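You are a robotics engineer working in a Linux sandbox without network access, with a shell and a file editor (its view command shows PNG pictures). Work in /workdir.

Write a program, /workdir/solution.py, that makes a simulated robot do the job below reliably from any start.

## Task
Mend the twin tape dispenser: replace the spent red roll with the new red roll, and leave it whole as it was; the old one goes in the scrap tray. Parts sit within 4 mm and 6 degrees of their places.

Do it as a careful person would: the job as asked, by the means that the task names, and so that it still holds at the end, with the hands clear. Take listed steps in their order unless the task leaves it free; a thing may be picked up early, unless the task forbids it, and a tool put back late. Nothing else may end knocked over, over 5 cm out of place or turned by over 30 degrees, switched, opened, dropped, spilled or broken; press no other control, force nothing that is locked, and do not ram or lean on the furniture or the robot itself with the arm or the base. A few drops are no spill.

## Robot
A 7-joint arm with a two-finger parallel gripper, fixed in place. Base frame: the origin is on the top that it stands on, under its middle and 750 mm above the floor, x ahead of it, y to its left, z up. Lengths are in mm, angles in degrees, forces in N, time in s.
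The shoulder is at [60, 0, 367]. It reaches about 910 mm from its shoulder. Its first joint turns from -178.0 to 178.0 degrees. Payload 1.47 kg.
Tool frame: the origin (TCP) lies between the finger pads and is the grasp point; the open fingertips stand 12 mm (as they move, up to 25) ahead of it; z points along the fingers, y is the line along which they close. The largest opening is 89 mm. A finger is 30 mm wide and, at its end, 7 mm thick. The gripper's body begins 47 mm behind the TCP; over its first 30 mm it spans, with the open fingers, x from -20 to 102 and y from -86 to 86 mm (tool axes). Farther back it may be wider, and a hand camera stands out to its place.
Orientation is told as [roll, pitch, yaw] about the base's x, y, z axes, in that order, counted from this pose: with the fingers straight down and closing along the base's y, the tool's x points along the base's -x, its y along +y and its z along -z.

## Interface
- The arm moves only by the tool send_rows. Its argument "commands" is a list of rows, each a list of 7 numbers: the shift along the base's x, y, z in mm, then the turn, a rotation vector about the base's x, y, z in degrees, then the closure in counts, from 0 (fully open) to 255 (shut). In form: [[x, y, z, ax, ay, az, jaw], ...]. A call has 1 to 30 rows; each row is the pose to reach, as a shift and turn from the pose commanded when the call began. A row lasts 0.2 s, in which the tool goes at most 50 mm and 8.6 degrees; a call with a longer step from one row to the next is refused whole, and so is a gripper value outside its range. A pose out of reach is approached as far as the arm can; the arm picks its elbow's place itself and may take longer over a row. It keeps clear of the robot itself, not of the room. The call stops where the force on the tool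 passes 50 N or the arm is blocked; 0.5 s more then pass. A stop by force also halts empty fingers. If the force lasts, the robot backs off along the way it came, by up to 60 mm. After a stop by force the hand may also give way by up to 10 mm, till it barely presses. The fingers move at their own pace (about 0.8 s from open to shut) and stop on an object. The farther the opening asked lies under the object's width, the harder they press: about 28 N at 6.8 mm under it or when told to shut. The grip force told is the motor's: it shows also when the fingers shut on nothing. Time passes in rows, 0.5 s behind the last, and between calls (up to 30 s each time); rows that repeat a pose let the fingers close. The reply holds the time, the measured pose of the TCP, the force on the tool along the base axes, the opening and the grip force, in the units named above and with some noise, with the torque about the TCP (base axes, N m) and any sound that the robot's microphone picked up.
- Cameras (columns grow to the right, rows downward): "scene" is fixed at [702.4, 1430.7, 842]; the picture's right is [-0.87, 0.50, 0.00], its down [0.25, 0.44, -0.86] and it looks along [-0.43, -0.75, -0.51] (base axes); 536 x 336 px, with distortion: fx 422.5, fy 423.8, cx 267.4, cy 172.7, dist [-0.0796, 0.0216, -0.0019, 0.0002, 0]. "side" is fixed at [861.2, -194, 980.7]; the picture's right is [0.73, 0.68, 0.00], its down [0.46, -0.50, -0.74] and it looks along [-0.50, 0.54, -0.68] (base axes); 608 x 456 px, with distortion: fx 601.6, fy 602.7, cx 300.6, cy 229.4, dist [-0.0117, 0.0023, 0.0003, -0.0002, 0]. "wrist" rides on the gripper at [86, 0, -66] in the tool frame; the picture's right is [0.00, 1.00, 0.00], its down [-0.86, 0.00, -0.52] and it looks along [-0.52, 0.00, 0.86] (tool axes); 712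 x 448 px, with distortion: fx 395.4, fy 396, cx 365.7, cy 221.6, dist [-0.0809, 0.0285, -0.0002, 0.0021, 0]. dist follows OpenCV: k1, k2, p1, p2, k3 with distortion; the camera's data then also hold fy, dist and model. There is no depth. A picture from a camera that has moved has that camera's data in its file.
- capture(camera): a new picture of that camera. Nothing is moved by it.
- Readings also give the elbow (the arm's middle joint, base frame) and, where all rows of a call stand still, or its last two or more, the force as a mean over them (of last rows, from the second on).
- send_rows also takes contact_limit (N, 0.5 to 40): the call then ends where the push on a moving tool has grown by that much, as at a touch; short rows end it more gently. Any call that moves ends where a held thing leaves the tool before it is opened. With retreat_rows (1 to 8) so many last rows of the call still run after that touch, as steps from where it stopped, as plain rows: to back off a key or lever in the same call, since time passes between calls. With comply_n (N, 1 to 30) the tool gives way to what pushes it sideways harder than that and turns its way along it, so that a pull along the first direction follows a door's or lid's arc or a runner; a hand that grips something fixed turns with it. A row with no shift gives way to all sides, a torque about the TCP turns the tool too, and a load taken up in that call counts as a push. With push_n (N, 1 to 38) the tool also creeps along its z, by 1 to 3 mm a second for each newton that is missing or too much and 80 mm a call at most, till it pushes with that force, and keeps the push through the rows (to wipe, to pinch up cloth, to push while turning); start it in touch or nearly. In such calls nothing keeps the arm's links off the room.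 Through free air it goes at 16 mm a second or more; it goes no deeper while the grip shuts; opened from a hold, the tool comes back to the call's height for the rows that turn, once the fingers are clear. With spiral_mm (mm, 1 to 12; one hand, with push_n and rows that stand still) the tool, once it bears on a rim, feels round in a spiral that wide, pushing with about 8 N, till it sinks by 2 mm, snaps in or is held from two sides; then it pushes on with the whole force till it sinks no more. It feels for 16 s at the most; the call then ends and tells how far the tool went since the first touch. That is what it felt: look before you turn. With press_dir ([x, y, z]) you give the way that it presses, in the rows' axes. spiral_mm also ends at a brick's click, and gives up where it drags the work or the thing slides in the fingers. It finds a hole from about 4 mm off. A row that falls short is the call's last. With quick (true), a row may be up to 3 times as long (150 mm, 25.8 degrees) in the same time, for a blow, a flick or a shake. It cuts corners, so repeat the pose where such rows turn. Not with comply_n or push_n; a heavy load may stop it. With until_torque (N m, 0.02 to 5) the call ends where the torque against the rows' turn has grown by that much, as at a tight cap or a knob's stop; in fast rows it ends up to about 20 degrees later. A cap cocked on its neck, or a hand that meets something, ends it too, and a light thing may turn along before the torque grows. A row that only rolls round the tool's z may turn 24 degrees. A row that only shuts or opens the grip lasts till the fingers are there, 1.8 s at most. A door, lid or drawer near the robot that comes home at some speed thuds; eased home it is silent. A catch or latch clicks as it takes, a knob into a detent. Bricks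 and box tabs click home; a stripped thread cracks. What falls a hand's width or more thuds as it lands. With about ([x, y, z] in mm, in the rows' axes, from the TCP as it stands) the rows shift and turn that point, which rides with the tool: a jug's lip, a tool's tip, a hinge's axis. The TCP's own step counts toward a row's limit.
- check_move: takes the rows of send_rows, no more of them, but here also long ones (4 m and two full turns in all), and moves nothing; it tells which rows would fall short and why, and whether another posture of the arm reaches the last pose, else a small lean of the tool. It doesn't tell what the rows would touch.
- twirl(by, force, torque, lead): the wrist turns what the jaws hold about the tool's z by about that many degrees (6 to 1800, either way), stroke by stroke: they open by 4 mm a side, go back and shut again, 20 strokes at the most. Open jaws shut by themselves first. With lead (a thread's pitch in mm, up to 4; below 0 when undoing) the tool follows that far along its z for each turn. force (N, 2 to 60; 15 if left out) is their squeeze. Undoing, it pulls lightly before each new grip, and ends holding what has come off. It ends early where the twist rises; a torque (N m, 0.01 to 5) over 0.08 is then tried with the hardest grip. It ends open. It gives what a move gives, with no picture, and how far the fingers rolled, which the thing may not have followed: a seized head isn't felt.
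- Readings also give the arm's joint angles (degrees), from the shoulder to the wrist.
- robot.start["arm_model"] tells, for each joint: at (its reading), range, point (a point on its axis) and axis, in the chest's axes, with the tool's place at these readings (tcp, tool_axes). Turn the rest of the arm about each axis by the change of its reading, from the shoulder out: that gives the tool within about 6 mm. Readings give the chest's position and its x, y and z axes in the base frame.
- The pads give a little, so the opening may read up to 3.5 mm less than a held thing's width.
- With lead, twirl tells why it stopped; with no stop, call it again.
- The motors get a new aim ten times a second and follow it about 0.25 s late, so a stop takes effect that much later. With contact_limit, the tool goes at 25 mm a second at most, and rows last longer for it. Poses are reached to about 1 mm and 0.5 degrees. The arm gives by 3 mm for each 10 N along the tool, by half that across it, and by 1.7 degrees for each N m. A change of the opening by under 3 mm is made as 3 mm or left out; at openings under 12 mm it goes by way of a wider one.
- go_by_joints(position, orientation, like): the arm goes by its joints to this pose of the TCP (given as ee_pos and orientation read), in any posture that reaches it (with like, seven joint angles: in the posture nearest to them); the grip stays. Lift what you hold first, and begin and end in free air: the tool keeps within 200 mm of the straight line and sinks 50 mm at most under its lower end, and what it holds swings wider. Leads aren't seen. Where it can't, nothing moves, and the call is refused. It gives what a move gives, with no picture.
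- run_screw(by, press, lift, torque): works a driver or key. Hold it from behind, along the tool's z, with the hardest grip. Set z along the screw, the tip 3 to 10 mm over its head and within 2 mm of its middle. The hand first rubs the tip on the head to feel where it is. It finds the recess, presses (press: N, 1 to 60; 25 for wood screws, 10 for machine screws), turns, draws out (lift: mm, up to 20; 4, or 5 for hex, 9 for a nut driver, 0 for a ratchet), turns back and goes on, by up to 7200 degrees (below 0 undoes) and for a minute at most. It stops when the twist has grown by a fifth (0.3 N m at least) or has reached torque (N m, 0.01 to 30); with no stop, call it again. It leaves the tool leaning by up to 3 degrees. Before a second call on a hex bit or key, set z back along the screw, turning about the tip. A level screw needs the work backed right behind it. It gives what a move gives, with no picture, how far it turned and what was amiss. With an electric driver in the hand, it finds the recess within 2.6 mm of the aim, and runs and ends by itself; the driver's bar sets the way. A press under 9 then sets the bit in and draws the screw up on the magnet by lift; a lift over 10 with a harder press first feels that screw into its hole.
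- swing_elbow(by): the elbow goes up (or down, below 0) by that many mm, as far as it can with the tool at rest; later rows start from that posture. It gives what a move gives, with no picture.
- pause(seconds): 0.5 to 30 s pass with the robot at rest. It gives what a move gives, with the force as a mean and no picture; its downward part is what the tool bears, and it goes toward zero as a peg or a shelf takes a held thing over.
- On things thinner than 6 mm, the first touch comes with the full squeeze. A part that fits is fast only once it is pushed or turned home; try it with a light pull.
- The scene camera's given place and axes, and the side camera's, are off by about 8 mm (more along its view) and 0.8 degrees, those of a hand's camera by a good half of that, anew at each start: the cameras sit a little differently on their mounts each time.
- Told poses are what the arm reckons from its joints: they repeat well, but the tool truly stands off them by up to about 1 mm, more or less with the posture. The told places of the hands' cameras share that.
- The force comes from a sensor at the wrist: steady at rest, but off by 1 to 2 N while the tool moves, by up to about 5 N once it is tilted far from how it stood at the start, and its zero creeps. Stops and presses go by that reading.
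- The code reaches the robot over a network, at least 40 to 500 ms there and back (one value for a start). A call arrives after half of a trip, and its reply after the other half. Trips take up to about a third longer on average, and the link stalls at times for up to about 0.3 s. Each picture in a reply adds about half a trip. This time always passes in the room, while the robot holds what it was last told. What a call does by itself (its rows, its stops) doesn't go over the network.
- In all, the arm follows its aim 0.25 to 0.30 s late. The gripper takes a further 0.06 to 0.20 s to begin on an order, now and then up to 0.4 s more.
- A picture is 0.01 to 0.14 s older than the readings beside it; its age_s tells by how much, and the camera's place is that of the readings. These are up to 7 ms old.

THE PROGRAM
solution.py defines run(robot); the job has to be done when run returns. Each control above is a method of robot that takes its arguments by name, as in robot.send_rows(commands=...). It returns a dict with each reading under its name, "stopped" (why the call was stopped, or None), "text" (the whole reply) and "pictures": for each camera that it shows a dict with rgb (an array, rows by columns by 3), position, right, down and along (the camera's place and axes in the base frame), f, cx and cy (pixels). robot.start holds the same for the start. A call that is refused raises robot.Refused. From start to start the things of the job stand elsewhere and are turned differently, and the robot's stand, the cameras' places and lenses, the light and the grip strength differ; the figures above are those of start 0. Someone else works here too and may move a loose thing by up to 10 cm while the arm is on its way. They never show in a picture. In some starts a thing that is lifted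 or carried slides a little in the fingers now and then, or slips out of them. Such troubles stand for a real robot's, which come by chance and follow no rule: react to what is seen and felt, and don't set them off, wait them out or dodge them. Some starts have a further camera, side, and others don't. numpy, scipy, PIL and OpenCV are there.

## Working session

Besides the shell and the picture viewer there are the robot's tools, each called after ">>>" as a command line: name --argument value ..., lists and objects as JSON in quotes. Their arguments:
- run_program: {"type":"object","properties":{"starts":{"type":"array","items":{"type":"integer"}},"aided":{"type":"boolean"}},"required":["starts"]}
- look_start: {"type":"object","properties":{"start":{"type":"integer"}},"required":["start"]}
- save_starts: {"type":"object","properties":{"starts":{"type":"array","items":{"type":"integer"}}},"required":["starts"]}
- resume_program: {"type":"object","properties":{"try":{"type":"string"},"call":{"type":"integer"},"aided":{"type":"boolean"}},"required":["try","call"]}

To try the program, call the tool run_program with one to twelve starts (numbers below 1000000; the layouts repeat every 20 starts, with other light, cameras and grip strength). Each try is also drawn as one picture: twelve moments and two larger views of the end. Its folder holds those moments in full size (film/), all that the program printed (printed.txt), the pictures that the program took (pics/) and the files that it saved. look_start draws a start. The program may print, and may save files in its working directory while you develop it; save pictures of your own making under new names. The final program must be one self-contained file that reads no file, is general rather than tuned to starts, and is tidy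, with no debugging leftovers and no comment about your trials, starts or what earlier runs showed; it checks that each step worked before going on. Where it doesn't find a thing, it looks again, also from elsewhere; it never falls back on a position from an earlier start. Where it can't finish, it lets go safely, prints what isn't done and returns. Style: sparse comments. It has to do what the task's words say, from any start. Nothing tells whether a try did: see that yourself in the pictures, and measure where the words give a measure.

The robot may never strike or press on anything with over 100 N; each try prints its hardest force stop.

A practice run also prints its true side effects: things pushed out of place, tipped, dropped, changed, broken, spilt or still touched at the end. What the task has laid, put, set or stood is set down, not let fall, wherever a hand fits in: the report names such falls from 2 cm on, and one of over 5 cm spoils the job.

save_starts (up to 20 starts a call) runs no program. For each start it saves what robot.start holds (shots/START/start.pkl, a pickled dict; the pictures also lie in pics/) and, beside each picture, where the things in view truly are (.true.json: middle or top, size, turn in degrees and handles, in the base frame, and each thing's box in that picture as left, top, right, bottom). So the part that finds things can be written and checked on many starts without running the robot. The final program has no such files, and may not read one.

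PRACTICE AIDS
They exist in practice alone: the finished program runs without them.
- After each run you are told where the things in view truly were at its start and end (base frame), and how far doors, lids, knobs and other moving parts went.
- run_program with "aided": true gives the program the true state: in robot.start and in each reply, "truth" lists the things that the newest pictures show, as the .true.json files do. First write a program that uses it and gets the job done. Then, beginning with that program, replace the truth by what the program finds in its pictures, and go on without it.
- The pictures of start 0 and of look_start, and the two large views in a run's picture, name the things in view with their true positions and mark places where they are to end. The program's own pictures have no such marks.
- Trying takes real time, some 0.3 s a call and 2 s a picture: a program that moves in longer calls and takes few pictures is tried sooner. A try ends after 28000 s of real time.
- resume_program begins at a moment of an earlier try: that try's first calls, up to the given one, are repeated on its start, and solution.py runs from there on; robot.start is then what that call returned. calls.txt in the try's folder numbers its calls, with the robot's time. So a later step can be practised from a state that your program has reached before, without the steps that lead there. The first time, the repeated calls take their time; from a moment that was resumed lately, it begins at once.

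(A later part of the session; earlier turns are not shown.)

```bash
cd /workdir && cat dev/src/e_bench.py
```

```text
# ---------------------------------------------------------------- finding, taking and putting

class Grip(namedtuple("Grip", "cost p R opening width then")):
    def dearer(self, by):
        return self._replace(cost=self.cost + by)


COST = attrgetter("cost")
AXES = np.array([pointing(az, rise) for rise in range(-90, 91, 22) for az in
                 np.linspace(0, 360, 1 + int(16 * np.cos(np.radians(rise))), endpoint=False)])
SPINS = turn(np.outer(np.arange(0, 180, 15), UP))
FACES = (SPINS[:6, None] @ Rotation.create_group("O").as_matrix()).reshape(-1, 3, 3)
MOUNT_VIEWS = [((0, -96, 160), 90, 0), ((0, -70, 145), 60, 25), ((0, -40, 155), 0, 0),
               ((0, -10, 160), -90, -20), ((0, 0, 160), -90, 0)]
OVERVIEWS = [((-90, 20, 290), -90), ((-40, 50, 280), 0), ((130, 10, 290), -90),
             ((290, 0, 290), -90), ((60, -10, 260), 60), ((-60, 130, 280), -30)]


class Bench:
    """What is known of the things on the bench, and the skills to find and move them."""

    def __init__(self, robot):
        self.robot, self.arm = robot, Arm(robot)
        self.white, self.mount = None, np.zeros(6)
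        self.dispenser, self.tray = Thing("dispenser", DISPENSER), Thing("tray", TRAY)
        self.hood, self.clip = Thing("hood", HOOD), Thing("clip", CLIP)
        self.spent, self.new = Thing("spent roll", SPENT_ROLL + SPOOL), Thing("new roll", NEW_ROLL)
        self.spool = Thing("spool", SPOOL)
        green_roll, green_clip = Thing("green roll", GREEN_ROLL), Thing("green clip", CLIP)
        self.seats = {self.hood: (HANDLE_SEAT, np.eye(3)), self.clip: (CLIP_SEAT, np.eye(3)),
                      self.spent: (AXLE_SEAT, pointing(180, 0)), green_roll: ((31, 20, 54), pointing(180, 0)),
                      green_clip: ((31, 20, 74), np.eye(3))}
        self.things = [self.dispenser, self.tray, self.new, self.spool, *self.seats]
        self.room = [Thing("stand", ROBOT_STAND, np.zeros(3))]
        self.frame = None
        self.held = self.in_hand = self.source = None
        self.tried = []

    def aim(self, az, lean=0.0):
        return self.dispenser.R @ aim(az, lean)

    def others(self, *things):
        if self.held:
            self.held.p, self.held.R = self.arm.pos + self.arm.rot @ self.in_hand.p, self.arm.rot @ self.in_hand.R
        return [t for t in self.things if t.p is not None and t not in things]

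    def look(self):
        picture = self.robot.capture(camera="wrist")["pictures"]["wrist"]
        if self.white is None and self.frame:
            self.white = white_of(picture["rgb"])
        fingers = Thing("fingers", finger_shape(self.arm.width), self.arm.pos, self.arm.rot)
        return View(picture, self.white, self.mount, fingers)

    def clearance(self, points, p, R, but=None):
        points = p + points @ R.T
        return min(t.gap(points) for t in self.others(self.held, but) + self.room)

    def travel(self, p, R, detours=3):
        """Go to a pose, over everything that is in the way."""
        arm, kinematics = self.arm, self.arm.kinematics
        points = hand_cloud(arm.width)
        if self.held:
            points = np.vstack([points, self.in_hand.p + cloud(self.held.shape) @ self.in_hand.R.T])
        for level in min(arm.p[2], p[2]) + np.arange(0, 300, 20):
            start, end = (np.r_[q[:2], max(q[2], level)] for q in (arm.p, p))
            if min(self.clearance(points, start, arm.R), self.clearance(points, end, R)) < 12:
                continue
            q0, q1 = kinematics.inverse(start, arm.R, arm.joints), kinematics.posture(end, R)[1]
            if q0 is None or q1 is None:
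                continue
            legs = [q0] + kinematics.legs(q0, q1)
            way = [q for a, b in zip(legs, legs[1:]) for q in np.linspace(a, b, 9)[1:]]
            if all(self.clearance(points, *kinematics.forward(q)[:2]) >= 12 for q in way):
                break
        else:
            raise Trouble("there is no free way for the hand")
        if start[2] > arm.p[2]:
            arm.move(start, step=25)
        for q in legs[1:-1]:
            if not arm.swing(q, *kinematics.forward(q)[:2]):
                if not detours:
                    raise Trouble("the arm finds no way")
                return self.travel(p, R, detours - 1)
        arm.swing(q1, end, R)
        if end[2] > p[2] and arm.move(p, step=5, limit=5):
            raise Trouble("the hand met something on its way down")

    def view_from(self, place, az, lean=0):
        self.travel(self.dispenser.at(*place), self.aim(az, lean))
        return self.look()

    def set_dispenser(self, p, R):
        self.dispenser.p, self.dispenser.R = np.r_[p[:2], 0], turn(UP * bearing(R[:, 0]))
        for thing, (place, axes) in self.seats.items():
            thing.p, thing.R = self.dispenser.at(*place), self.dispenser.R @ axes

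    def guess_dispenser(self):
        """Find the dispenser roughly with the fixed cameras, or else by a sweep of the hand's."""
        views = [View(self.robot.capture(camera=name)["pictures"][name]) for name in self.robot.start["pictures"]]
        for heading in (60, 20, -20, -60, 100, None):
            merit, p, yaw = survey(views)
            if merit > 0.08:
                self.set_dispenser(p, turn(UP * yaw))
                self.frame = self.dispenser.moved(self.dispenser.p)
                return
            if heading is not None:
                self.travel(turn(UP * heading) @ [430, 0, 420], aim(heading + 60))
                views.append(self.look())
        raise Trouble("the dispenser is not to be seen")

    def find_dispenser(self):
        shape = DISPENSER_SHUT if self.hood in self.seats else DISPENSER
        offsets = np.insert(np.mgrid[-96:97:16, -96:97:16].reshape(2, -1).T, 2, 0, axis=1)
        for place in ((20, -10, 300), (-50, 40, 330), (70, -60, 330)):
            views, others = [self.view_from(place, -90)], [self.held] if self.held else []
            guess = search(Thing("", shape), views, others, self.dispenser.p + offsets,
                           turn(np.outer(range(-24, 25, 8), UP)) @ self.dispenser.R, [8, 8, 0, 0, 0, 5])
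            found, share = fit(self.dispenser.moved(guess.p, guess.R), views, others, [10, 10, 0.1, 0.1, 0.1, 8], 16)
            if share > 0.6:
                return self.set_dispenser(found.p, found.R)
        raise Trouble("the dispenser's marks are not to be seen")

    def calibrate(self):
        """Measure how the camera sits on the hand, from the dispenser's marks seen from all round."""
        views = [self.view_from(*pose) for pose in MOUNT_VIEWS]
        found, share = fit(self.dispenser, views, [], [6, 6, 0.3, 0.1, 0.1, 2], 30, calibrate=True)
        if share < 0.7:
            self.mount[:] = 0
            raise Trouble("the views of the dispenser disagree")
        self.set_dispenser(found.p, found.R)
        self.frame = self.dispenser.moved(self.dispenser.p)
        self.room[1:] = [Thing("ground", GROUND, self.frame.p, self.frame.R),
                         Thing("leaflet", LEAFLET_ROOM, self.frame.at(0, 140, 0), self.frame.R @ turn(X * -24))]

    def check_dispenser(self, view):
        """Follow the dispenser's small slides; false if it is not where it was."""
        found, share = fit(self.dispenser, [view], self.others(self.dispenser, self.hood), [1.5, 1.5, 0.05, 0.02, 0.02, 1], 10)
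        if view.camera()[1][2, 2] > -0.7:  # a grazing view is too vague to correct by
            return share > 0.4 and np.linalg.norm(found.p - self.dispenser.p) < 4
        if share > 0.5:
            self.set_dispenser(found.p, found.R)
        return share > 0.5

    def measure_dispenser(self):
        for _ in range(2):
            view = self.view_from((0, 0, 170), -90)
            if self.check_dispenser(view):
                return view
            self.find_dispenser()
        raise Trouble("the dispenser does not stay put")

    def measure_tray(self):
        guess = self.tray if self.tray.p is not None else self.tray.moved(self.dispenser.at(*TRAY_PLACE), self.dispenser.R)
        offsets = np.insert(np.mgrid[-96:97:24, -96:97:24].reshape(2, -1).T, 2, 0, axis=1)
        for height, az in ((210, -90), (300, -60)):
            self.travel(guess.at(0, 10, height), self.aim(az))
            views, others = [self.look()], self.others(self.tray)
            rough = search(guess, views, others, guess.p + offsets, SPINS[:1] @ guess.R, [10, 10, 0, 0, 0, 10])
            for start in (guess, rough):
                found, share = fit(start, views, others, [5, 5, 0.1, 0.1, 0.1, 5], 16)
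                if share > 0.45 and likeness(found, views, others) > 0.85:
                    self.tray.p, self.tray.R = found.p, found.R
                    return
        raise Trouble("the tray is not to be seen")

    def over_tray(self, thing):
        return (np.abs((thing.p - self.tray.p) @ self.tray.R)[:2] < [42, 62]).all()

    def spot(self, thing, views):
        """Look for a thing in some views, first where it was; true if it was found."""
        others = self.others(thing)
        turns = SPINS if thing is self.hood else FACES if thing is self.clip else AXES

        def guesses():
            if thing.p is not None:
                yield thing
                yield search(thing, views, others, thing.p[None], np.tile(thing.R, (10, 1, 1)), [6, 6, 3, 14, 14, 14])
            for view in views:
                origin = view.camera()[0]
                for ray in patches(thing, view, others):
                    places = origin + np.outer((np.arange(10, 115, 13) - origin[2]) / ray[2], ray)
                    if (np.abs((places[2] - self.frame.at(50, 60, 0)) @ self.frame.R) < [400, 200, 99]).all():
                        found = search(thing, views, others, places, turns, [4, 4, 5, 10, 10, 10])
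                        yield found
                        if thing.shape[-1] is SPOOL[-1]:
                            yield found.moved(found.p, found.R @ turn(X * 180))

        best_merit, best = 0.55, None
        for count, guess in enumerate(guesses()):
            found, share = fit(guess, views, others, [4, 4, 3, 6, 6, 6], 10)
            merit = share * likeness(found, views, others)
            if merit > best_merit and -6 < found.bottom < 95:
                best_merit, best = merit, found
            if best_merit > (0.75, 0.68, 1)[min(count, 2)]:
                break
        if best is None:
            return False
        if thing is self.hood and best.R[:, 0] @ thing.R[:, 0] < 0:
            best.R = best.R @ turn(UP * 180)
        square = best.squared()
        rest, tilt = (square, 0.02) if square else (best, 1)
        level = TRAY_FLOOR if self.over_tray(rest) else min(LEVELS, key=lambda z: abs(z - rest.bottom))
        if abs(level - rest.bottom) < 4.5:
            best = fit(rest.moved(rest.p + UP * (level - rest.bottom)), views, others, [3, 3, 0.02, tilt, tilt, 3], 4)[0]
        thing.p, thing.R = best.p, best.R
        return True

    def views_of(self, p, az):
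        """Two pictures of a place from above, taken side by side."""
        points, posture = hand_cloud(self.arm.width), self.arm.kinematics.posture
        for lean, swerve in product((0, -18, -35), (0, 45, -45, 90, -90, 135, -135, 180)):
            R = self.aim(az + swerve, lean)
            places = [p + R @ [15, side, min(-115, p[2] - 150)] for side in (-35, 35)]
            if all(self.clearance(points, q, R) > 15 and posture(q, R)[0] < 80 for q in places):
                return [self.travel(q, R) or self.look() for q in places]
        raise Trouble("there is no room to look")

    def find(self, thing, az=0):
        """Measure a loose thing from close by, after a search of the bench if it is not there."""
        overviews = iter(OVERVIEWS)
        for _ in range(5):
            was = thing.p
            if was is not None and self.spot(thing, self.views_of(was, az)):
                if np.linalg.norm((thing.p - was)[:2]) < 45:
                    return
                continue
            if not any(self.spot(thing, [self.view_from(*pose)]) for pose in overviews):
                break
            az = -90 - az
        raise Trouble(f"the {thing.name} is not to be seen")

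    def choose(self, thing, grips):
        """The cheapest grip that has room, is in reach and has not been tried."""
        rated, clouds = [], {}
        for grip in grips:
            if grip.opening not in clouds:
                clouds[grip.opening] = hand_cloud(grip.opening)
            points = clouds[grip.opening]
            tips = points[:, 2] > -5
            body = self.clearance(points[~tips], grip.p, grip.R, thing)
            room = min(body - 4, self.clearance(points[tips], grip.p, grip.R, thing))
            repeats = sum(t is thing and np.linalg.norm(turn_vector(grip.R @ R.T)) < 25 for t, R in self.tried)
            if room > -3:
                rated.append(grip.dearer(20 * max(0, 1.5 - room) + max(0, 25 - body) + 40 * repeats))
        rated = [g.dearer(0.4 * self.arm.kinematics.posture(g.p, g.R)[0]) for g in sorted(rated, key=COST)[:25]]
        for grip in sorted(rated, key=COST):
            if grip.cost < np.inf and self.arm.reaches(grip.p - UP * 5, grip.R):
                return grip
        raise Trouble(f"there is no room to take the {thing.name}")

    def take(self, thing, grips):
        """Grasp a thing at its known pose by the best of grips(thing), after a last look from close by."""
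        arm = self.arm
        grip = self.choose(thing, grips(thing))
        self.tried.append((thing, grip.R))
        back = UP * 18 - grip.R[:, 2] * 20
        arm.open(grip.opening)
        self.travel(grip.p + back, grip.R)
        view, was, axes = self.look(), thing.p, grip.R.T @ thing.R
        if thing in self.seats:
            if not self.check_dispenser(view):
                raise Trouble("the dispenser has moved")
        else:
            others = self.others(thing)
            found, share = fit(thing, [view], others, [3, 3, 0.3, 0.3, 0.3, 3], 14)
            if share * likeness(found, [view], others) < 0.4 or np.linalg.norm(found.p - was) > 5:
                self.tried.pop()
                raise Trouble(f"the {thing.name} has moved")
            thing.p = found.p
        p = grip.p + thing.p - was
        arm.shift(thing.p - was - (back - UP * back[2]) * 0.3)
        if arm.feel(p, step=3):
            if np.linalg.norm(arm.pos - p) > 3.5:
                raise Trouble(f"the fingers met something before the {thing.name}")
            arm.shift(UP * 0.7)
        arm.heard, pos = "", arm.pos
        if not arm.shut_on(grip.width):
            arm.open(grip.opening)
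            raise Trouble(f"the fingers missed the {thing.name}")
        self.held, self.in_hand = thing, thing.moved((thing.p - pos) @ grip.R * [1, 0, 1], axes)
        self.source = thing.p, grip.R
        return grip

    def check_hold(self, view, play=(3, 0.1, 5, 0.5, 2, 0.5)):
        """Measure how far the held thing has slid in the fingers."""
        others, rot = self.others(self.held), self.arm.rot
        best_merit = 0.1
        for sag in (0, 6, 12):
            found, share = fit(self.held.moved(self.held.p - UP * sag), [view], others, play, 20, rot)
            merit = share * likeness(found, [view], others) * (1 - sag / 100)
            if merit > best_merit:
                best_merit, self.in_hand = merit, found.moved((found.p - self.arm.pos) @ rot, rot.T @ found.R)
            if best_merit > 0.7:
                break

    def hand_for(self, centre, R):
        return centre - R @ self.in_hand.p

    def rest_at(self, place, R):
        """Where the held thing's middle is when it rests on a place, with the hand's axes at R."""
        return place - UP * self.in_hand.moved(np.zeros(3), R @ self.in_hand.R).bottom

    def release(self, spare=10):
        arm = self.arm
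        self.others()
        self.held = None
        arm.open(arm.width + spare)
        arm.shift(UP * 12 - arm.R[:, 2] * 28, step=12)

    def lower_onto(self, place, R, play=(3, 0.1, 5, 0.5, 2, 0.5)):
        """Set the held thing on a place, still holding it; false if something else is there."""
        self.travel(self.hand_for(self.rest_at(place, R), R) + UP * 35, R)
        self.check_hold(self.look(), play)
        p = self.hand_for(self.rest_at(place, R), R)
        self.arm.move(np.r_[p[:2], self.arm.p[2]])
        return self.arm.feel(p - UP * 12) and self.arm.pos[2] - p[2] < 8

    def insert(self, centre, slack, pattern):
        """Lower the held thing into its seat, feeling round for it where it stops too high."""
        arm, R = self.arm, self.arm.R
        p, pattern = self.hand_for(centre, R), iter(pattern)
        offset = np.zeros(3)
        for _ in range(14):
            arm.shift(np.r_[(p + offset - arm.pos)[:2], 0])
            idle, arm.heard = arm.force, ""
            arm.feel(p + offset - UP * 3)
            if arm.pos[2] - p[2] < slack:
                return
            push = (arm.force - idle) * [1, 1, 0]
            arm.shift(UP * 5)
            if np.linalg.norm(push) > 1.5:
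                offset = offset + unit(push) * 1.1
            elif (step := next(pattern, None)) is not None:
                offset = self.dispenser.R @ [*step, 0]
            else:
                break
        raise Trouble(f"the {self.held.name} does not go in")

    def press_on(self, top, az, opening):
        """Press a part home with the fingertips, at a point on its top."""
        arm, p = self.arm, top + UP * fingertip(opening)
        arm.open(opening)
        self.travel(p + UP * 22, self.aim(az))
        arm.heard = ""
        snapped = arm.feel(p - UP * 10) and arm.press("snap", 9)
        arm.shift(UP * 30)
        return snapped or "snap" in arm.heard

    def recover(self):
        """Put back whatever is held and bring the hand clear."""
        arm = self.arm
        if self.held and not arm.holding:
            self.others()
            self.held.p, self.held = np.r_[self.held.p[:2], 25], None
            arm.read(self.robot.pause(seconds=2))
        if self.held:
            p, R = self.source
            arm.shift(UP * 30, step=8)
            self.travel(self.hand_for(p, R) + UP * 35, R)
            arm.feel(self.hand_for(p, R) - UP * 25)
            self.release()
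        elif arm.p[2] < 150:
            arm.shift(UP * 20 - arm.R[:, 2] * 20, step=12)
```

```bash
cd /workdir && cat dev/src/f_job.py
```

```text
# ---------------------------------------------------------------- the job

def fixed_grip(thing, place, R, opening, width, cost=0):
    return Grip(cost, thing.at(*place), thing.R @ R, opening, width, None)


def grips_across(thing, centre, width, opening, depth, rises, leans, skew=8):
    """Grips over a round thing's diameter, after which its axis can be tipped to one of the rises.

    A rise is the axis's angle from the camera's side up. Each grip's `then` holds the rise that it
    serves and the lean of the hand that gives it, which lies within leans.
    """
    axis = thing.axis
    for az in bearing(axis) + np.arange(0, 360, 15):
        flat = aim(az)
        askew = abs(np.degrees(np.arcsin(axis @ flat[:, 1])))
        rise = np.degrees(np.arctan2(axis[2], axis @ flat[:, 0]))
        for wanted in rises if askew < skew else ():
            change = wrap(wanted - rise)
            for lean in {0, 15, -15, 30, -38, 57, -round(change)}:
                if -38 <= lean <= 57 and leans[0] <= lean + change <= leans[1]:
                    R = aim(az, lean)
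                    aside = np.clip(0.7 * (lean if abs(lean) > abs(lean + change) else lean + change), -10, 10)
                    p = centre - R[:, 2] * (fingertip(width) - depth) + R[:, 0] * aside
                    cost = 1.5 * askew + 0.3 * abs(lean) + 0.5 * abs(lean + change)
                    yield Grip(cost, p, R, opening, width, (wanted, lean + change))


def preferring(grips, heading, weight=0.1):
    return [g.dearer(weight * abs(wrap(bearing(g.R[:, 1]) + 90 - heading))) for g in grips]


def cross_pattern(*steps):
    return [(side * x, side * y) for x, y in steps for side in (1, -1)]


SLIDES_DOWN = (0.05, 0.05, 6, 0.1, 0.1, 0.1)
CLIP_GRIP, CLIP_HEADING = (19.6, 0, 30.4), 25
HALF_TURN = turn(UP * 180)


class Job(Bench):
    @property
    def yaw(self):
        return bearing(self.dispenser.R[:, 0])

    def survey_bench(self):
        self.arm.open(FULL_OPENING)
        if self.arm.p[2] < 320:
            self.arm.move(np.r_[self.arm.p[:2], 320])
        self.guess_dispenser()
        self.find_dispenser()
        self.calibrate()
        self.measure_tray()
        self.find(self.new)

    def unseat(self, thing, grips):
        """Take a part off the dispenser, or from where it fell."""
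        if thing not in self.seats:
            self.find(thing)
            return self.take(thing, grips)
        self.measure_dispenser()
        grip = self.take(thing, grips)
        if not self.arm.pull_free():
            self.release()
            raise Trouble(f"the {thing.name} does not come off")
        del self.seats[thing]
        return grip

    @staticmethod
    def hood_grips(hood):
        if hood.axis[2] < 0.8:
            raise Trouble("the hood lies on its side")
        return [fixed_grip(hood, (0, 0, 18.2), aim(-90), 30, 10)]

    def clip_grips(self, clip):
        """Grips by the bar's sides, from which the clip can be both seated and stood on its end."""
        return [fixed_grip(clip.moved(clip.p, clip.R @ flip), CLIP_GRIP, aim(0, -30), 34, 18, cost)
                for flip, cost in ((np.eye(3), 0), (HALF_TURN, 100 * (clip in self.seats)))]

    def park(self, spots, R, play):
        for x, y in spots:
            if self.lower_onto(self.frame.at(x, y, 0), R, play):
                return self.release(16)
        raise Trouble(f"there is no free place for the {self.held.name}")

    def park_hood(self):
        self.unseat(self.hood, self.hood_grips)
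        self.arm.shift(UP * 60, step=12)
        self.park(HOOD_SPOTS, self.aim(0), SLIDES_DOWN)

    def park_clip(self):
        if self.clip not in self.seats:
            self.find(self.clip)
            return self.stand_clip()
        self.unseat(self.clip, self.clip_grips)
        self.arm.shift(UP * 30, step=12)
        self.park(CLIP_SPOTS, self.aim(CLIP_HEADING, 60), (4, 0.1, 4, 0.1, 1, 0.1))

    def stand_clip(self):
        """Bring a clip that has fallen to stand on its end in its place."""
        def grips(clip):
            for flip in (np.eye(3), HALF_TURN):
                end = clip.moved(clip.p, clip.R @ flip)
                if end.R[2, 0] > 0.85:
                    yield fixed_grip(end, CLIP_GRIP, aim(0, -30), 34, 18)._replace(then=0)
                elif abs(end.R[2, 0]) < 0.5:
                    R = aim(bearing(end.R[:, 0]), elevation(end.R[:, 0]) - 30)
                    if abs(end.R[2, 1]) > 0.8:
                        centre, width, az = end.at(20, 0, 0.6), 33, 90 * np.sign(R[:, 1] @ -end.axis)
                    else:
                        centre, width, az = end.at(19, 0, 6 * np.sign(end.R[2, 2])), 18, 90 - 90 * np.sign(end.R[2, 2])
                    p = centre - R[:, 2] * (fingertip(width) - 3) - R[:, 0] * 7
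                    yield Grip(0 if az != -90 else 50, p, R, width + 14, width, az)

        grip = self.take(self.clip, grips)
        self.arm.shift(UP * 30, step=12)
        self.park(CLIP_SPOTS, self.aim(CLIP_HEADING + grip.then, 60), (4, 0.1, 4, 0.1, 1, 0.1))

    def stands_in_tray(self, roll):
        """Whether a roll stands on its rim in the tray's front half, with the flange to the front."""
        x, y, _ = (roll.p - self.tray.p) @ self.tray.R
        return abs(x) < 14 and -36 < y < -8 and roll.axis @ self.tray.R[:, 1] < -0.9 and abs(roll.axis[2]) < 0.14

    def stand_in_tray(self, roll):
        width = 2 * roll.shape[0].hi[0]

        def grips(roll):
            if roll in self.seats:
                clear_of_back_wall = roll.p + self.dispenser.R @ [0, -1.8, fingertip(width) - 10]
                return [Grip(0, clear_of_back_wall, self.aim(0), 41, width, (180, 0))]
            return preferring(grips_across(roll, roll.p, width, width + 10, 5.5, (0, 180), (-35, 35)), self.yaw + 55)

        rise, lean = self.take(roll, grips).then
        self.seats.pop(roll, None)
        self.arm.shift(UP * 25, step=8)
        if not self.lower_onto(self.tray.at(0, -23, TRAY_FLOOR), self.tray.R @ aim(90 if rise else -90, lean)):
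            raise Trouble("there is something in the way in the tray")
        self.release()

    def bring_to_stand(self, roll, az):
        for _ in range(3):
            if roll not in self.seats:
                self.find(roll, az)
                if self.stands_in_tray(roll):
                    return
                if np.linalg.norm(roll.p - self.dispenser.at(*AXLE_SEAT)) < 4 and roll.axis @ self.dispenser.R[:, 0] < -0.98:
                    self.seats[roll] = AXLE_SEAT, pointing(180, 0)
                    if roll is self.new:
                        return
            if roll in self.seats:
                self.measure_dispenser()
            self.stand_in_tray(roll)
        raise Trouble(f"the {roll.name} does not stay on its rim")

    def free_spool(self):
        """Hold the spent roll flange up and push its axle against the tray's floor."""
        arm, roll = self.arm, self.spent
        if roll.shape is SPENT_ROLL:
            return

        def grips(roll):
            R = aim(bearing(roll.axis), -38)
            return [Grip(0, roll.p - R[:, 2] * (fingertip(37) - 4.5) + R[:, 0] * 5.5, R, 48, 36.8, None)]

        self.bring_to_stand(roll, -90)
        self.take(roll, grips)
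        arm.shift(UP * 30, step=12)
        if not self.lower_onto(self.tray.at(0, 38, TRAY_FLOOR), self.tray.R @ aim(65, 52)):
            self.others()
            if roll.p[2] > TRAY_FLOOR + 20:
                raise Trouble("there is something in the way in the tray")
        self.others()
        if roll.p[2] > TRAY_FLOOR + 20:
            arm.press("pop", 4)
            arm.feel(arm.pos - UP * 16, step=1.5)
            self.others()
        if roll.p[2] > TRAY_FLOOR + 15:
            raise Trouble("the spent roll does not come off the spool")
        self.release(8)
        roll.shape, roll.p, roll.R = SPENT_ROLL, np.r_[roll.p[:2], TRAY_FLOOR + 9.5], np.eye(3)
        self.spool.p, self.spool.R = roll.p + UP * 14.5, np.eye(3)

    def flat_grips(self, roll):
        width = 2 * roll.shape[0].hi[0]
        return preferring(grips_across(roll, roll.p, width, width + 18, 5.5, (90, -90), (-15, 55), 24), self.yaw)

    def lies_over_well(self):
        x, y, z = (self.new.p - self.dispenser.at(*OVER_WELL)) @ self.dispenser.R
        return abs(x - 1) < 4.5 and abs(y) < 7 and abs(z) < 3 and abs(self.new.axis[2]) > 0.99

    def lay_new_roll(self):
        """Lay the new roll across the empty well, so that the axle can pass through it."""
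        for _ in range(4):
            self.find(self.new)
            if self.lies_over_well():
                return
            _, lean = self.take(self.new, self.flat_grips).then
            self.arm.shift(UP * 20, step=12)
            if not self.lower_onto(self.dispenser.at(*OVER_WELL) - UP * 9.5, self.aim(0, lean)):
                raise Trouble("there is something in the way on the dispenser")
            self.release(12)
            self.new.p, self.new.R = self.dispenser.at(*OVER_WELL), np.eye(3)
        raise Trouble("the new roll does not lie flat over the well")

    def fit_spool(self):
        """Drop the spool into the new roll and press it home."""
        arm, roll, spool = self.arm, self.new, self.spool
        if roll.shape is not NEW_ROLL:
            return

        def grips(spool):
            both = [g.dearer(-depth) for depth in (2, 7)
                    for g in grips_across(spool, spool.at(0, 0, 12.2), 30, 42, depth, (90,), (-10, 55), 6)]
            return preferring(both, self.yaw)

        if np.linalg.norm(spool.p - roll.p) > 12:
            self.lay_new_roll()
            self.find(spool)
            _, lean = self.take(spool, grips).then
            arm.shift(self.held.axis * 12 * (self.held.axis[2] > 0.7) + UP * 12, step=6)
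            R = self.aim(0, lean)
            self.travel(self.hand_for(roll.p + UP * 55, R), R)
            view = self.look()
            self.check_hold(view, SLIDES_DOWN if abs(lean) < 10 else (3, 0.1, 3, 0.1, 1, 0.1))
            found, share = fit(roll, [view], self.others(roll), [2, 2, 0.1, 0.3, 0.3, 0.3], 12)
            if share < 0.5:
                raise Trouble("the new roll has moved")
            roll.p = found.p
            self.insert(roll.p, 11, cross_pattern((2.5, 0), (0, 2.5)))
            self.release(12)
            spool.p, spool.R = roll.p + UP * 3, np.eye(3)
        self.find(roll)
        if not self.press_on(roll.p + UP * 18, 0, 9):
            self.find(spool)
            raise Trouble("the spool does not click into the new roll")
        roll.shape, roll.R, spool.p = NEW_ROLL + SPOOL, np.eye(3), None

    def seat_roll(self):
        """Stand the new roll on its rim, take it by its faces and lower its axle into the slots."""
        roll = self.new

        def grips(roll):
            return [Grip(0, roll.p + UP * 42.3, aim(bearing(roll.axis) + 90), 33, 18.8, None)]

        self.bring_to_stand(roll, 0)
        if roll in self.seats:
            return
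        self.take(roll, grips)
        self.arm.shift(UP * 30, step=12)
        self.hover_over(AXLE_SEAT, self.aim(-90), 50, (0.7, 0.1, 6, 0.3, 0.1, 0.3))
        self.insert(self.dispenser.at(*AXLE_SEAT), 4, cross_pattern((0, 1.5), (0, 3), (2, 0), (0, 4.5)))
        self.release()
        roll.p, roll.R = self.dispenser.at(*AXLE_SEAT), pointing(self.yaw + 180, 0)
        views, others = [self.measure_dispenser()], self.others(roll)
        found, share = fit(Thing("", NEW_ROLL, roll.p, roll.R), views, others, [3, 3, 3, 3, 3, 3], 10)
        if share * likeness(found, views, others) < 0.4 or np.linalg.norm(found.p - roll.p) > 4.5:
            raise Trouble("the new roll does not sit in its slots")
        self.seats[roll] = AXLE_SEAT, pointing(180, 0)

    def hover_over(self, seat, R, height, play):
        """Bring the held thing over its seat, and measure both it and the dispenser there."""
        for _ in range(2):
            self.travel(self.hand_for(self.dispenser.at(*seat), R) + UP * height, R)
            view = self.look()
            self.check_hold(view, play)
            if self.check_dispenser(view):
                return
            self.find_dispenser()
        raise Trouble("the dispenser does not stay put")

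    def click_in(self, seat, slack, pattern, top, az):
        """Insert the held part and press it till it snaps, if need be with the fingertips after."""
        thing = self.held
        self.insert(self.dispenser.at(*seat), slack, pattern)
        snapped = self.arm.press("snap", slack + 1.5)
        self.release(16)
        if not snapped and not self.press_on(self.dispenser.at(*seat) + UP * top, az, 0):
            raise Trouble(f"the {thing.name} does not click in")
        self.seats[thing] = seat, np.eye(3)

    def refit_clip(self):
        clip = self.clip
        self.find(clip, -60)
        if abs(clip.R[2, 0]) < 0.85 and clip.axis[2] < 0.85:
            self.stand_clip()
            self.find(clip, -60)
        self.take(clip, self.clip_grips)
        self.arm.shift(UP * 30, step=12)
        self.hover_over(CLIP_SEAT, self.aim(0, -30), 48, (2, 0.1, 2, 0.1, 0.5, 0.1))
        self.click_in(CLIP_SEAT, 4, cross_pattern((1.5, 0), (3, 0), (0, 2), (4.5, 0)), 17, -90)

    def scrap_spent_roll(self):
        """See that the spent roll lies in the tray, and put it there if it does not."""
        roll = self.spent
        self.measure_tray()
        for _ in range(3):
            self.find(roll)
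            if self.over_tray(roll) and roll.bottom < TRAY_FLOOR + 4:
                return
            _, lean = self.take(roll, self.flat_grips).then
            self.arm.shift(UP * 20, step=12)
            if not self.lower_onto(self.tray.at(0, 35, TRAY_FLOOR), self.tray.R @ aim(90, lean)):
                raise Trouble("there is something in the way in the tray")
            self.release()
        raise Trouble("the spent roll does not stay in the tray")

    def refit_hood(self):
        self.measure_dispenser()
        self.find(self.hood)
        self.take(self.hood, self.hood_grips)
        self.hover_over(HANDLE_SEAT, self.aim(-90), 66, SLIDES_DOWN)
        pattern = cross_pattern((0, 1.4), (1.4, 0), (0, 2.8), (1.4, 1.4), (1.4, -1.4), (2.8, 0))
        self.click_in(HANDLE_SEAT, 3.4, pattern, 8, -90)

    def step_back(self):
        self.travel(self.dispenser.at(0, 0, 260), self.aim(-90))


def attempt(job, step):
    """Do a step, recovering and trying anew after trouble; gives the last trouble, or None."""
    problem = None
    for _ in range(6):
        try:
            if problem:
                job.recover()
            step()
            return None
        except (Trouble, job.robot.Refused) as trouble:
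            print(f"{step.__name__}: {trouble}")
            problem = trouble
    return problem


def run(robot):
    job = Job(robot)
    steps = [("find the things", job.survey_bench),
             ("take off the hood", job.park_hood),
             ("take off the clip", job.park_clip),
             ("take the spent roll off its spool", job.free_spool),
             ("click the new roll onto the spool", job.fit_spool),
             ("seat the new roll", job.seat_roll),
             ("put the clip back", job.refit_clip),
             ("leave the spent roll in the tray", job.scrap_spent_roll),
             ("put the hood back", job.refit_hood),
             ("bring the hand clear", job.step_back)]
    for done, (_, step) in enumerate(steps):
        problem = attempt(job, step)
        if problem:
            attempt(job, job.recover)
            print(f"Stopped, since {problem}. Not done: {'; '.join(name for name, _ in steps[done:])}.")
            return
    print("The new red roll is in, clip and hood are back on, and the spent roll is in the tray.")
```

```bash
cd /workdir && cat dev/debug.py dev/build.sh dev/ed.py dev/show.py dev/replay.py dev/sum.py; ls runs | tail -30; ls runs/037_start147 | head; ls runs/037_start147/pics | head -5
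```

```text
# ==== dev wrapper
import pickle as _pk, time as _time, zlib as _zl, traceback as _tb
_OUT = open('out.txt', 'w') if not globals().get('REPLAY') else None
def log(*a):
    if _OUT: print(*a, file=_OUT, flush=True)
    elif globals().get('VERBOSE'): print(*a)
np.set_printoptions(precision=1, suppress=True, linewidth=200)
class _Rec:
    def __init__(s, robot):
        s.r = robot; s.start = robot.start; s.Refused = robot.Refused; s.n = 0; s.t = 0; s.truth = {}
        s.f = open('rec.pkl', 'wb') if _OUT else None; s.keep('start', {}, robot.start)
    def keep(s, name, kw, r):
        if s.f:
            d = dict(r); d['pictures'] = {c: {**{k: v for k, v in p.items() if k != 'rgb'}, 'crc': _zl.crc32(np.ascontiguousarray(p['rgb']).tobytes())} for c, p in (r.get('pictures') or {}).items()} if name in ('start', 'capture') else {}
            _pk.dump((name, kw, d), s.f); s.f.flush()
        s.t = r.get('time_s', s.t)
        if name in ('start', 'capture'):
            T = {}
            for t in r.get('truth') or []:
                if 'centre' in t: T.setdefault(t['name'], []).append(t)
            s.truth = T
        ex = [l[:130] for l in r['text'].split('\n') if l.startswith(('heard', 'out of', 'stopped')) and 'changed by as much' not in l]
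        if ex: log('      ', s.n, s.t, ex, r.get('ft_force'))
    def __getattr__(s, name):
        def call(**kw):
            s.n += 1
            try: r = getattr(s.r, name)(**kw)
            except s.Refused as e:
                if s.f: _pk.dump((name, kw, str(e)), s.f)
                raise
            s.keep(name, kw, r); return r
        return call
_NAMES = {'dispenser': ('twin tape dispenser', 37), 'hood': ('dust hood', -27.3), 'clip': ('spool clip', 0), 'spent roll': ('spent red roll', 0), 'new roll': ('red roll', 0), 'spool': ('ribbed spool', 0), 'tray': ('scrap tray', 24)}
def _err(job, t):
    if t is None or t.p is None: return ''
    n, dz = _NAMES[t.name]; c = t.at(0, 0, dz); T = job.robot.truth.get(n)
    s = '%s at %s rise %.0f' % (t.name, (t.p - job.dispenser.p) @ job.dispenser.R, elevation(t.axis))
    if T:
        k = min(T, key=lambda k: np.linalg.norm(c - k['centre'])); s += ' err %s tilt %s' % ((c - k['centre']) @ job.dispenser.R, k['tilt'])
    return s
def _wrap(cls, name, after):
    f = getattr(cls, name)
    def g(s, *a, **k):
        r = f(s, *a, **k); m = after(s, r, *a)
        if m: log('  ', s.robot.n, s.robot.t, name, m)
        return r
    g.__name__ = name; setattr(cls, name, g)
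_wrap(Bench, 'spot', lambda s, r, t, v: '%s %s %s' % (r, _err(s, t), _Q[-4:]))
_wrap(Bench, 'check_dispenser', lambda s, r, v: '%s %s %s' % (r, _err(s, s.dispenser)[-35:], _Q[-1:]))
_wrap(Bench, 'calibrate', lambda s, r: '%s %s %s' % (s.mount, _err(s, s.dispenser), _Q[-1:]))
_wrap(Bench, 'measure_tray', lambda s, r: '%s %s' % (_err(s, s.tray), _Q[-1:]))
_wrap(Bench, 'check_hold', lambda s, r, *a: (s.others(), '%s %s %s' % (s.in_hand.p, _err(s, s.held), _Q[-3:]))[1])
_wrap(Bench, 'choose', lambda s, r, t, g: 'az %.0f lean %.0f then %s' % (wrap(bearing(r.R[:, 1]) + 90 - s.yaw), elevation(r.R[:, 0]), np.array(r.then) if r.then else None))
_wrap(Bench, 'take', lambda s, r, t, g: '%s %s w %s %s' % (s.in_hand.p, _err(s, t), s.arm.width, _Q[-1:]))
_wrap(Arm, 'feel', lambda s, r, p, *a: '%s short %s f %s' % (r, s.pos - p, s.force) if r else '')
_wrap(Arm, 'press', lambda s, r, *a: (JOB.others(), '%s %s' % (r, _err(JOB, JOB.held).split(' err')[0]))[1])
_Q = []; _fit = fit
def fit(*a, **k):
    r = _fit(*a, **k); _Q.append(round(float(r[1]), 2)); return r
_attempt = attempt
def attempt(job, step):
    global JOB; JOB = job
    log(step.__name__.upper(), job.robot.n, job.robot.t)
    def logged():
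        try: step()
        except (Trouble, job.robot.Refused) as e:
            log('!! TROUBLE', job.robot.n, job.robot.t, e, [f.name for f in _tb.extract_tb(e.__traceback__) if f.name not in ('g', 'logged')]); raise
    logged.__name__ = step.__name__
    return _attempt(job, logged)
_run = run
def run(robot):
    t0 = _time.process_time(); _run(_Rec(robot)); log('cpu', _time.process_time() - t0)
#!/bin/bash
# build.sh [final]
cd /workdir; cat dev/src/*.py > solution.py
[ "$1" = final ] || cat dev/debug.py >> solution.py
python3 -m py_compile solution.py && rm -rf __pycache__; wc -l solution.py
def edit(part, *pairs):
    import glob
    f = glob.glob('/workdir/dev/src/%s_*.py' % part)[0] if len(part) == 1 else part; s = open(f).read()
    for a, b in zip(pairs[::2], pairs[1::2]):
        assert s.count(a) == 1, (s.count(a), a)
        s = s.replace(a, b)
    open(f, 'w').write(s)
"""show.py run calls... : montage of captures with the model's contours drawn (state at that call)"""
import sys, cv2; sys.path.insert(0, '/workdir/dev')
from replay import *
def overlay(G, view, things, scale=1.0, gamma=0.8, rgb=None):
    img = np.clip(view.rgb, 0, 1.0) ** gamma * 255; img = cv2.resize(img.astype(np.uint8), None, fx=scale, fy=scale, interpolation=cv2.INTER_CUBIC)
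    for t in things:
        if t.p is None: continue
        try: px = view.contour(t, [o for o in things if o is not t and o.p is not None])[1]
        except Exception as e: continue
        for u, v in (px + 0.5) * scale - 0.5: cv2.circle(img, (int(round(u)), int(round(v))), 0 if scale < 1.5 else 1, (0, 255, 255), -1)
    return img
def collect(run, wanted, src=None):
    out = {}
    def patch(G):
        look = G['Bench'].look
        def f(s):
            v = look(s)
            if s.robot.n in wanted: out[s.robot.n] = (v, [t.moved(t.p) for t in s.others()])
            return v
        G['Bench'].look = f
    G = play(run, max(wanted) , src, patch=patch)
    return G, out
def sheet(imgs, cols, path='/tmp/m.png'):
    h, w = max(i.shape[0] for i in imgs), max(i.shape[1] for i in imgs); rows = -(-len(imgs) // cols)
    M = np.zeros((rows * h, cols * w, 3), np.uint8)
    for k, i in enumerate(imgs): M[k // cols * h:k // cols * h + i.shape[0], k % cols * w:k % cols * w + i.shape[1]] = i
    Image.fromarray(M).save(path)
if __name__ == '__main__':
    run, cols, scale = sys.argv[1], int(sys.argv[2]), float(sys.argv[3]); wanted = [int(a) for a in sys.argv[4:]]
    G, out = collect(run, wanted); imgs = []
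    for n in wanted:
        if n in out:
            i = overlay(G, *out[n], scale); cv2.putText(i, str(n), (5, 20), 0, 0.6, (255, 0, 255), 2); imgs.append(i)
        else: print('no capture at', n)
    sheet(imgs, cols)
"""replay: R = play('027_start106', upto=None, src=None) -> globals dict of the program; stops at call `upto` or where calls diverge."""
import pickle, zlib, glob, os, sys, numpy as np, io, contextlib
from PIL import Image
class Stop(BaseException): pass
class Refused(Exception): pass
def folder(run):
    for base in ('dev/data', 'runs'):
        g = sorted(glob.glob('/workdir/%s/%s*' % (base, run)))
        if g: return g[0]
def stream(run):
    f = open(folder(run) + '/rec.pkl', 'rb'); S = []
    while True:
        try: S.append(pickle.load(f))
        except EOFError: return S
def pics(run):
    D = {}
    for p in sorted(glob.glob(folder(run) + '/pics/*.png')):
        D[zlib.crc32(np.ascontiguousarray(np.array(Image.open(p).convert('RGB'))).tobytes())] = p
    return D
class Robot:
    Refused = Refused
    def __init__(s, run, upto=None, strict=True):
        s.S, s.D, s.i, s.upto, s.strict = stream(run), pics(run), 0, upto, strict
        s.start = s.fill(s.S[0][2])
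    def fill(s, d):
        d = dict(d); d['pictures'] = {c: {**p, 'rgb': np.array(Image.open(s.D[p['crc']]).convert('RGB')), 'file': s.D[p['crc']]} for c, p in d['pictures'].items()}
        return d
    def __getattr__(s, name):
        def call(**kw):
            s.i += 1
            if s.i >= len(s.S) or s.upto is not None and s.i > s.upto: raise Stop('end %d' % s.i)
            n, k, d = s.S[s.i]
            if n != name: raise Stop('diverged at %d: %s vs recorded %s' % (s.i, name, n))
            if isinstance(d, str): raise Refused(d)
            return s.fill(d)
        return call
def play(run, upto=None, src=None, verbose=False, patch=None):
    G = {'REPLAY': True, 'VERBOSE': verbose, '__name__': 'sol'}
    src = src or folder(run) + '/solution.py'
    exec(compile(open(src).read(), src, 'exec'), G)
    if patch: patch(G)
    try:
        with contextlib.redirect_stdout(sys.stdout if verbose else io.StringIO()): G['run'](Robot(run, upto))
    except Stop as e:
        G['STOP'] = e; print('stop:', e)
        tb = e.__traceback__; G['FRAMES'] = F = {}
        while tb: F[tb.tb_frame.f_code.co_name] = tb.tb_frame.f_locals; tb = tb.tb_next
    return G
def calls(run, a, b):
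    for i, (n, k, d) in enumerate(stream(run)):
        if a <= i <= b:
            if isinstance(d, str): print(i, n, 'REFUSED', d[:200]); continue
            c = k.get('commands'); arg = '%d rows -> %s %s' % (len(c), np.round(c[-1], 1), {x: y for x, y in k.items() if x != 'commands'}) if c else {x: (np.round(y).tolist() if isinstance(y, list) else y) for x, y in k.items()}
            print(i, n, arg, '|', d.get('time_s'), d.get('ee_pos'), d.get('ft_force'), d.get('grip_width'), (d.get('stopped') or '')[:60], [l[:200] for l in d['text'].split('\n') if l.startswith(('heard', 'out of'))] or '')
if __name__ == '__main__':
    np.set_printoptions(precision=1, suppress=True, linewidth=200)
    calls(sys.argv[1], int(sys.argv[2]), int(sys.argv[3]))
"""sum.py RUNPREFIX [err] : anomalies in out.txt"""
import sys, glob, re, numpy as np
lim = float(sys.argv[2]) if len(sys.argv) > 2 else 2.6
for f in sorted(glob.glob('/workdir/runs/%s*/out.txt' % sys.argv[1])):
    print('==', f.split('/')[-2]); step = ''; feels = 0; prev = None
    for l in open(f):
        l = l.rstrip(); show = False
        if re.match(r'[A-Z_]+ \d', l): step = l.split()[0]; continue
        m = re.search(r'err \[([^\]]*)\]', l)
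        if m and np.abs(np.array(m.group(1).split(), float)).max() > (lim if step != 'SURVEY_BENCH' else 8): show = True
        if '!!' in l or 'False' in l or 'stopped' in l or 'out of' in l: show = True
        if ' feel ' in l and prev and ' feel ' in prev: show = True
        if 'spot True' in l and ' clip ' not in l and ' hood ' not in l:
            t = re.search(r'rise (-?\d+) .*tilt (\d+)', l)
            if t:
                a, b = 90 - abs(int(t.group(1))), int(t.group(2)); b = min(b, 180 - b)
                if abs(a - b) > 6 or 8 < b < 82: show = True
        h = re.search(r'(take|check_hold) \[([^\]]*)\]', l)
        if h:
            v = np.array(h.group(2).split(), float)
            if h.group(1) == 'take': v0 = v
            elif np.linalg.norm(v - v0) > 3: show = True; l += ' SLID %s' % (v - v0).round(1)
        if show: print(' ', step[:9].lower(), re.sub(r'\s+', ' ', l)[:210])
        prev = l
025_start106
026_start114
027_start106
028_start106
029_start106
030_start106
031_start106
032_start106
032_start120
032_start123
033_start123
034_start106
034_start123
034_start128
034_start133
035_start123
036_start123
036_start128
036_start133
036_start135
037_start141
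037_start142
037_start144
037_start145
037_start147
037_start149
037_start150
037_start151
037_start152
037_start154
calls.txt
film
film.png
out.txt
pics
printed.txt
rec.pkl
solution.py
000_scene.json
000_scene.png
000_side.json
000_side.png
000_wrist.json
```

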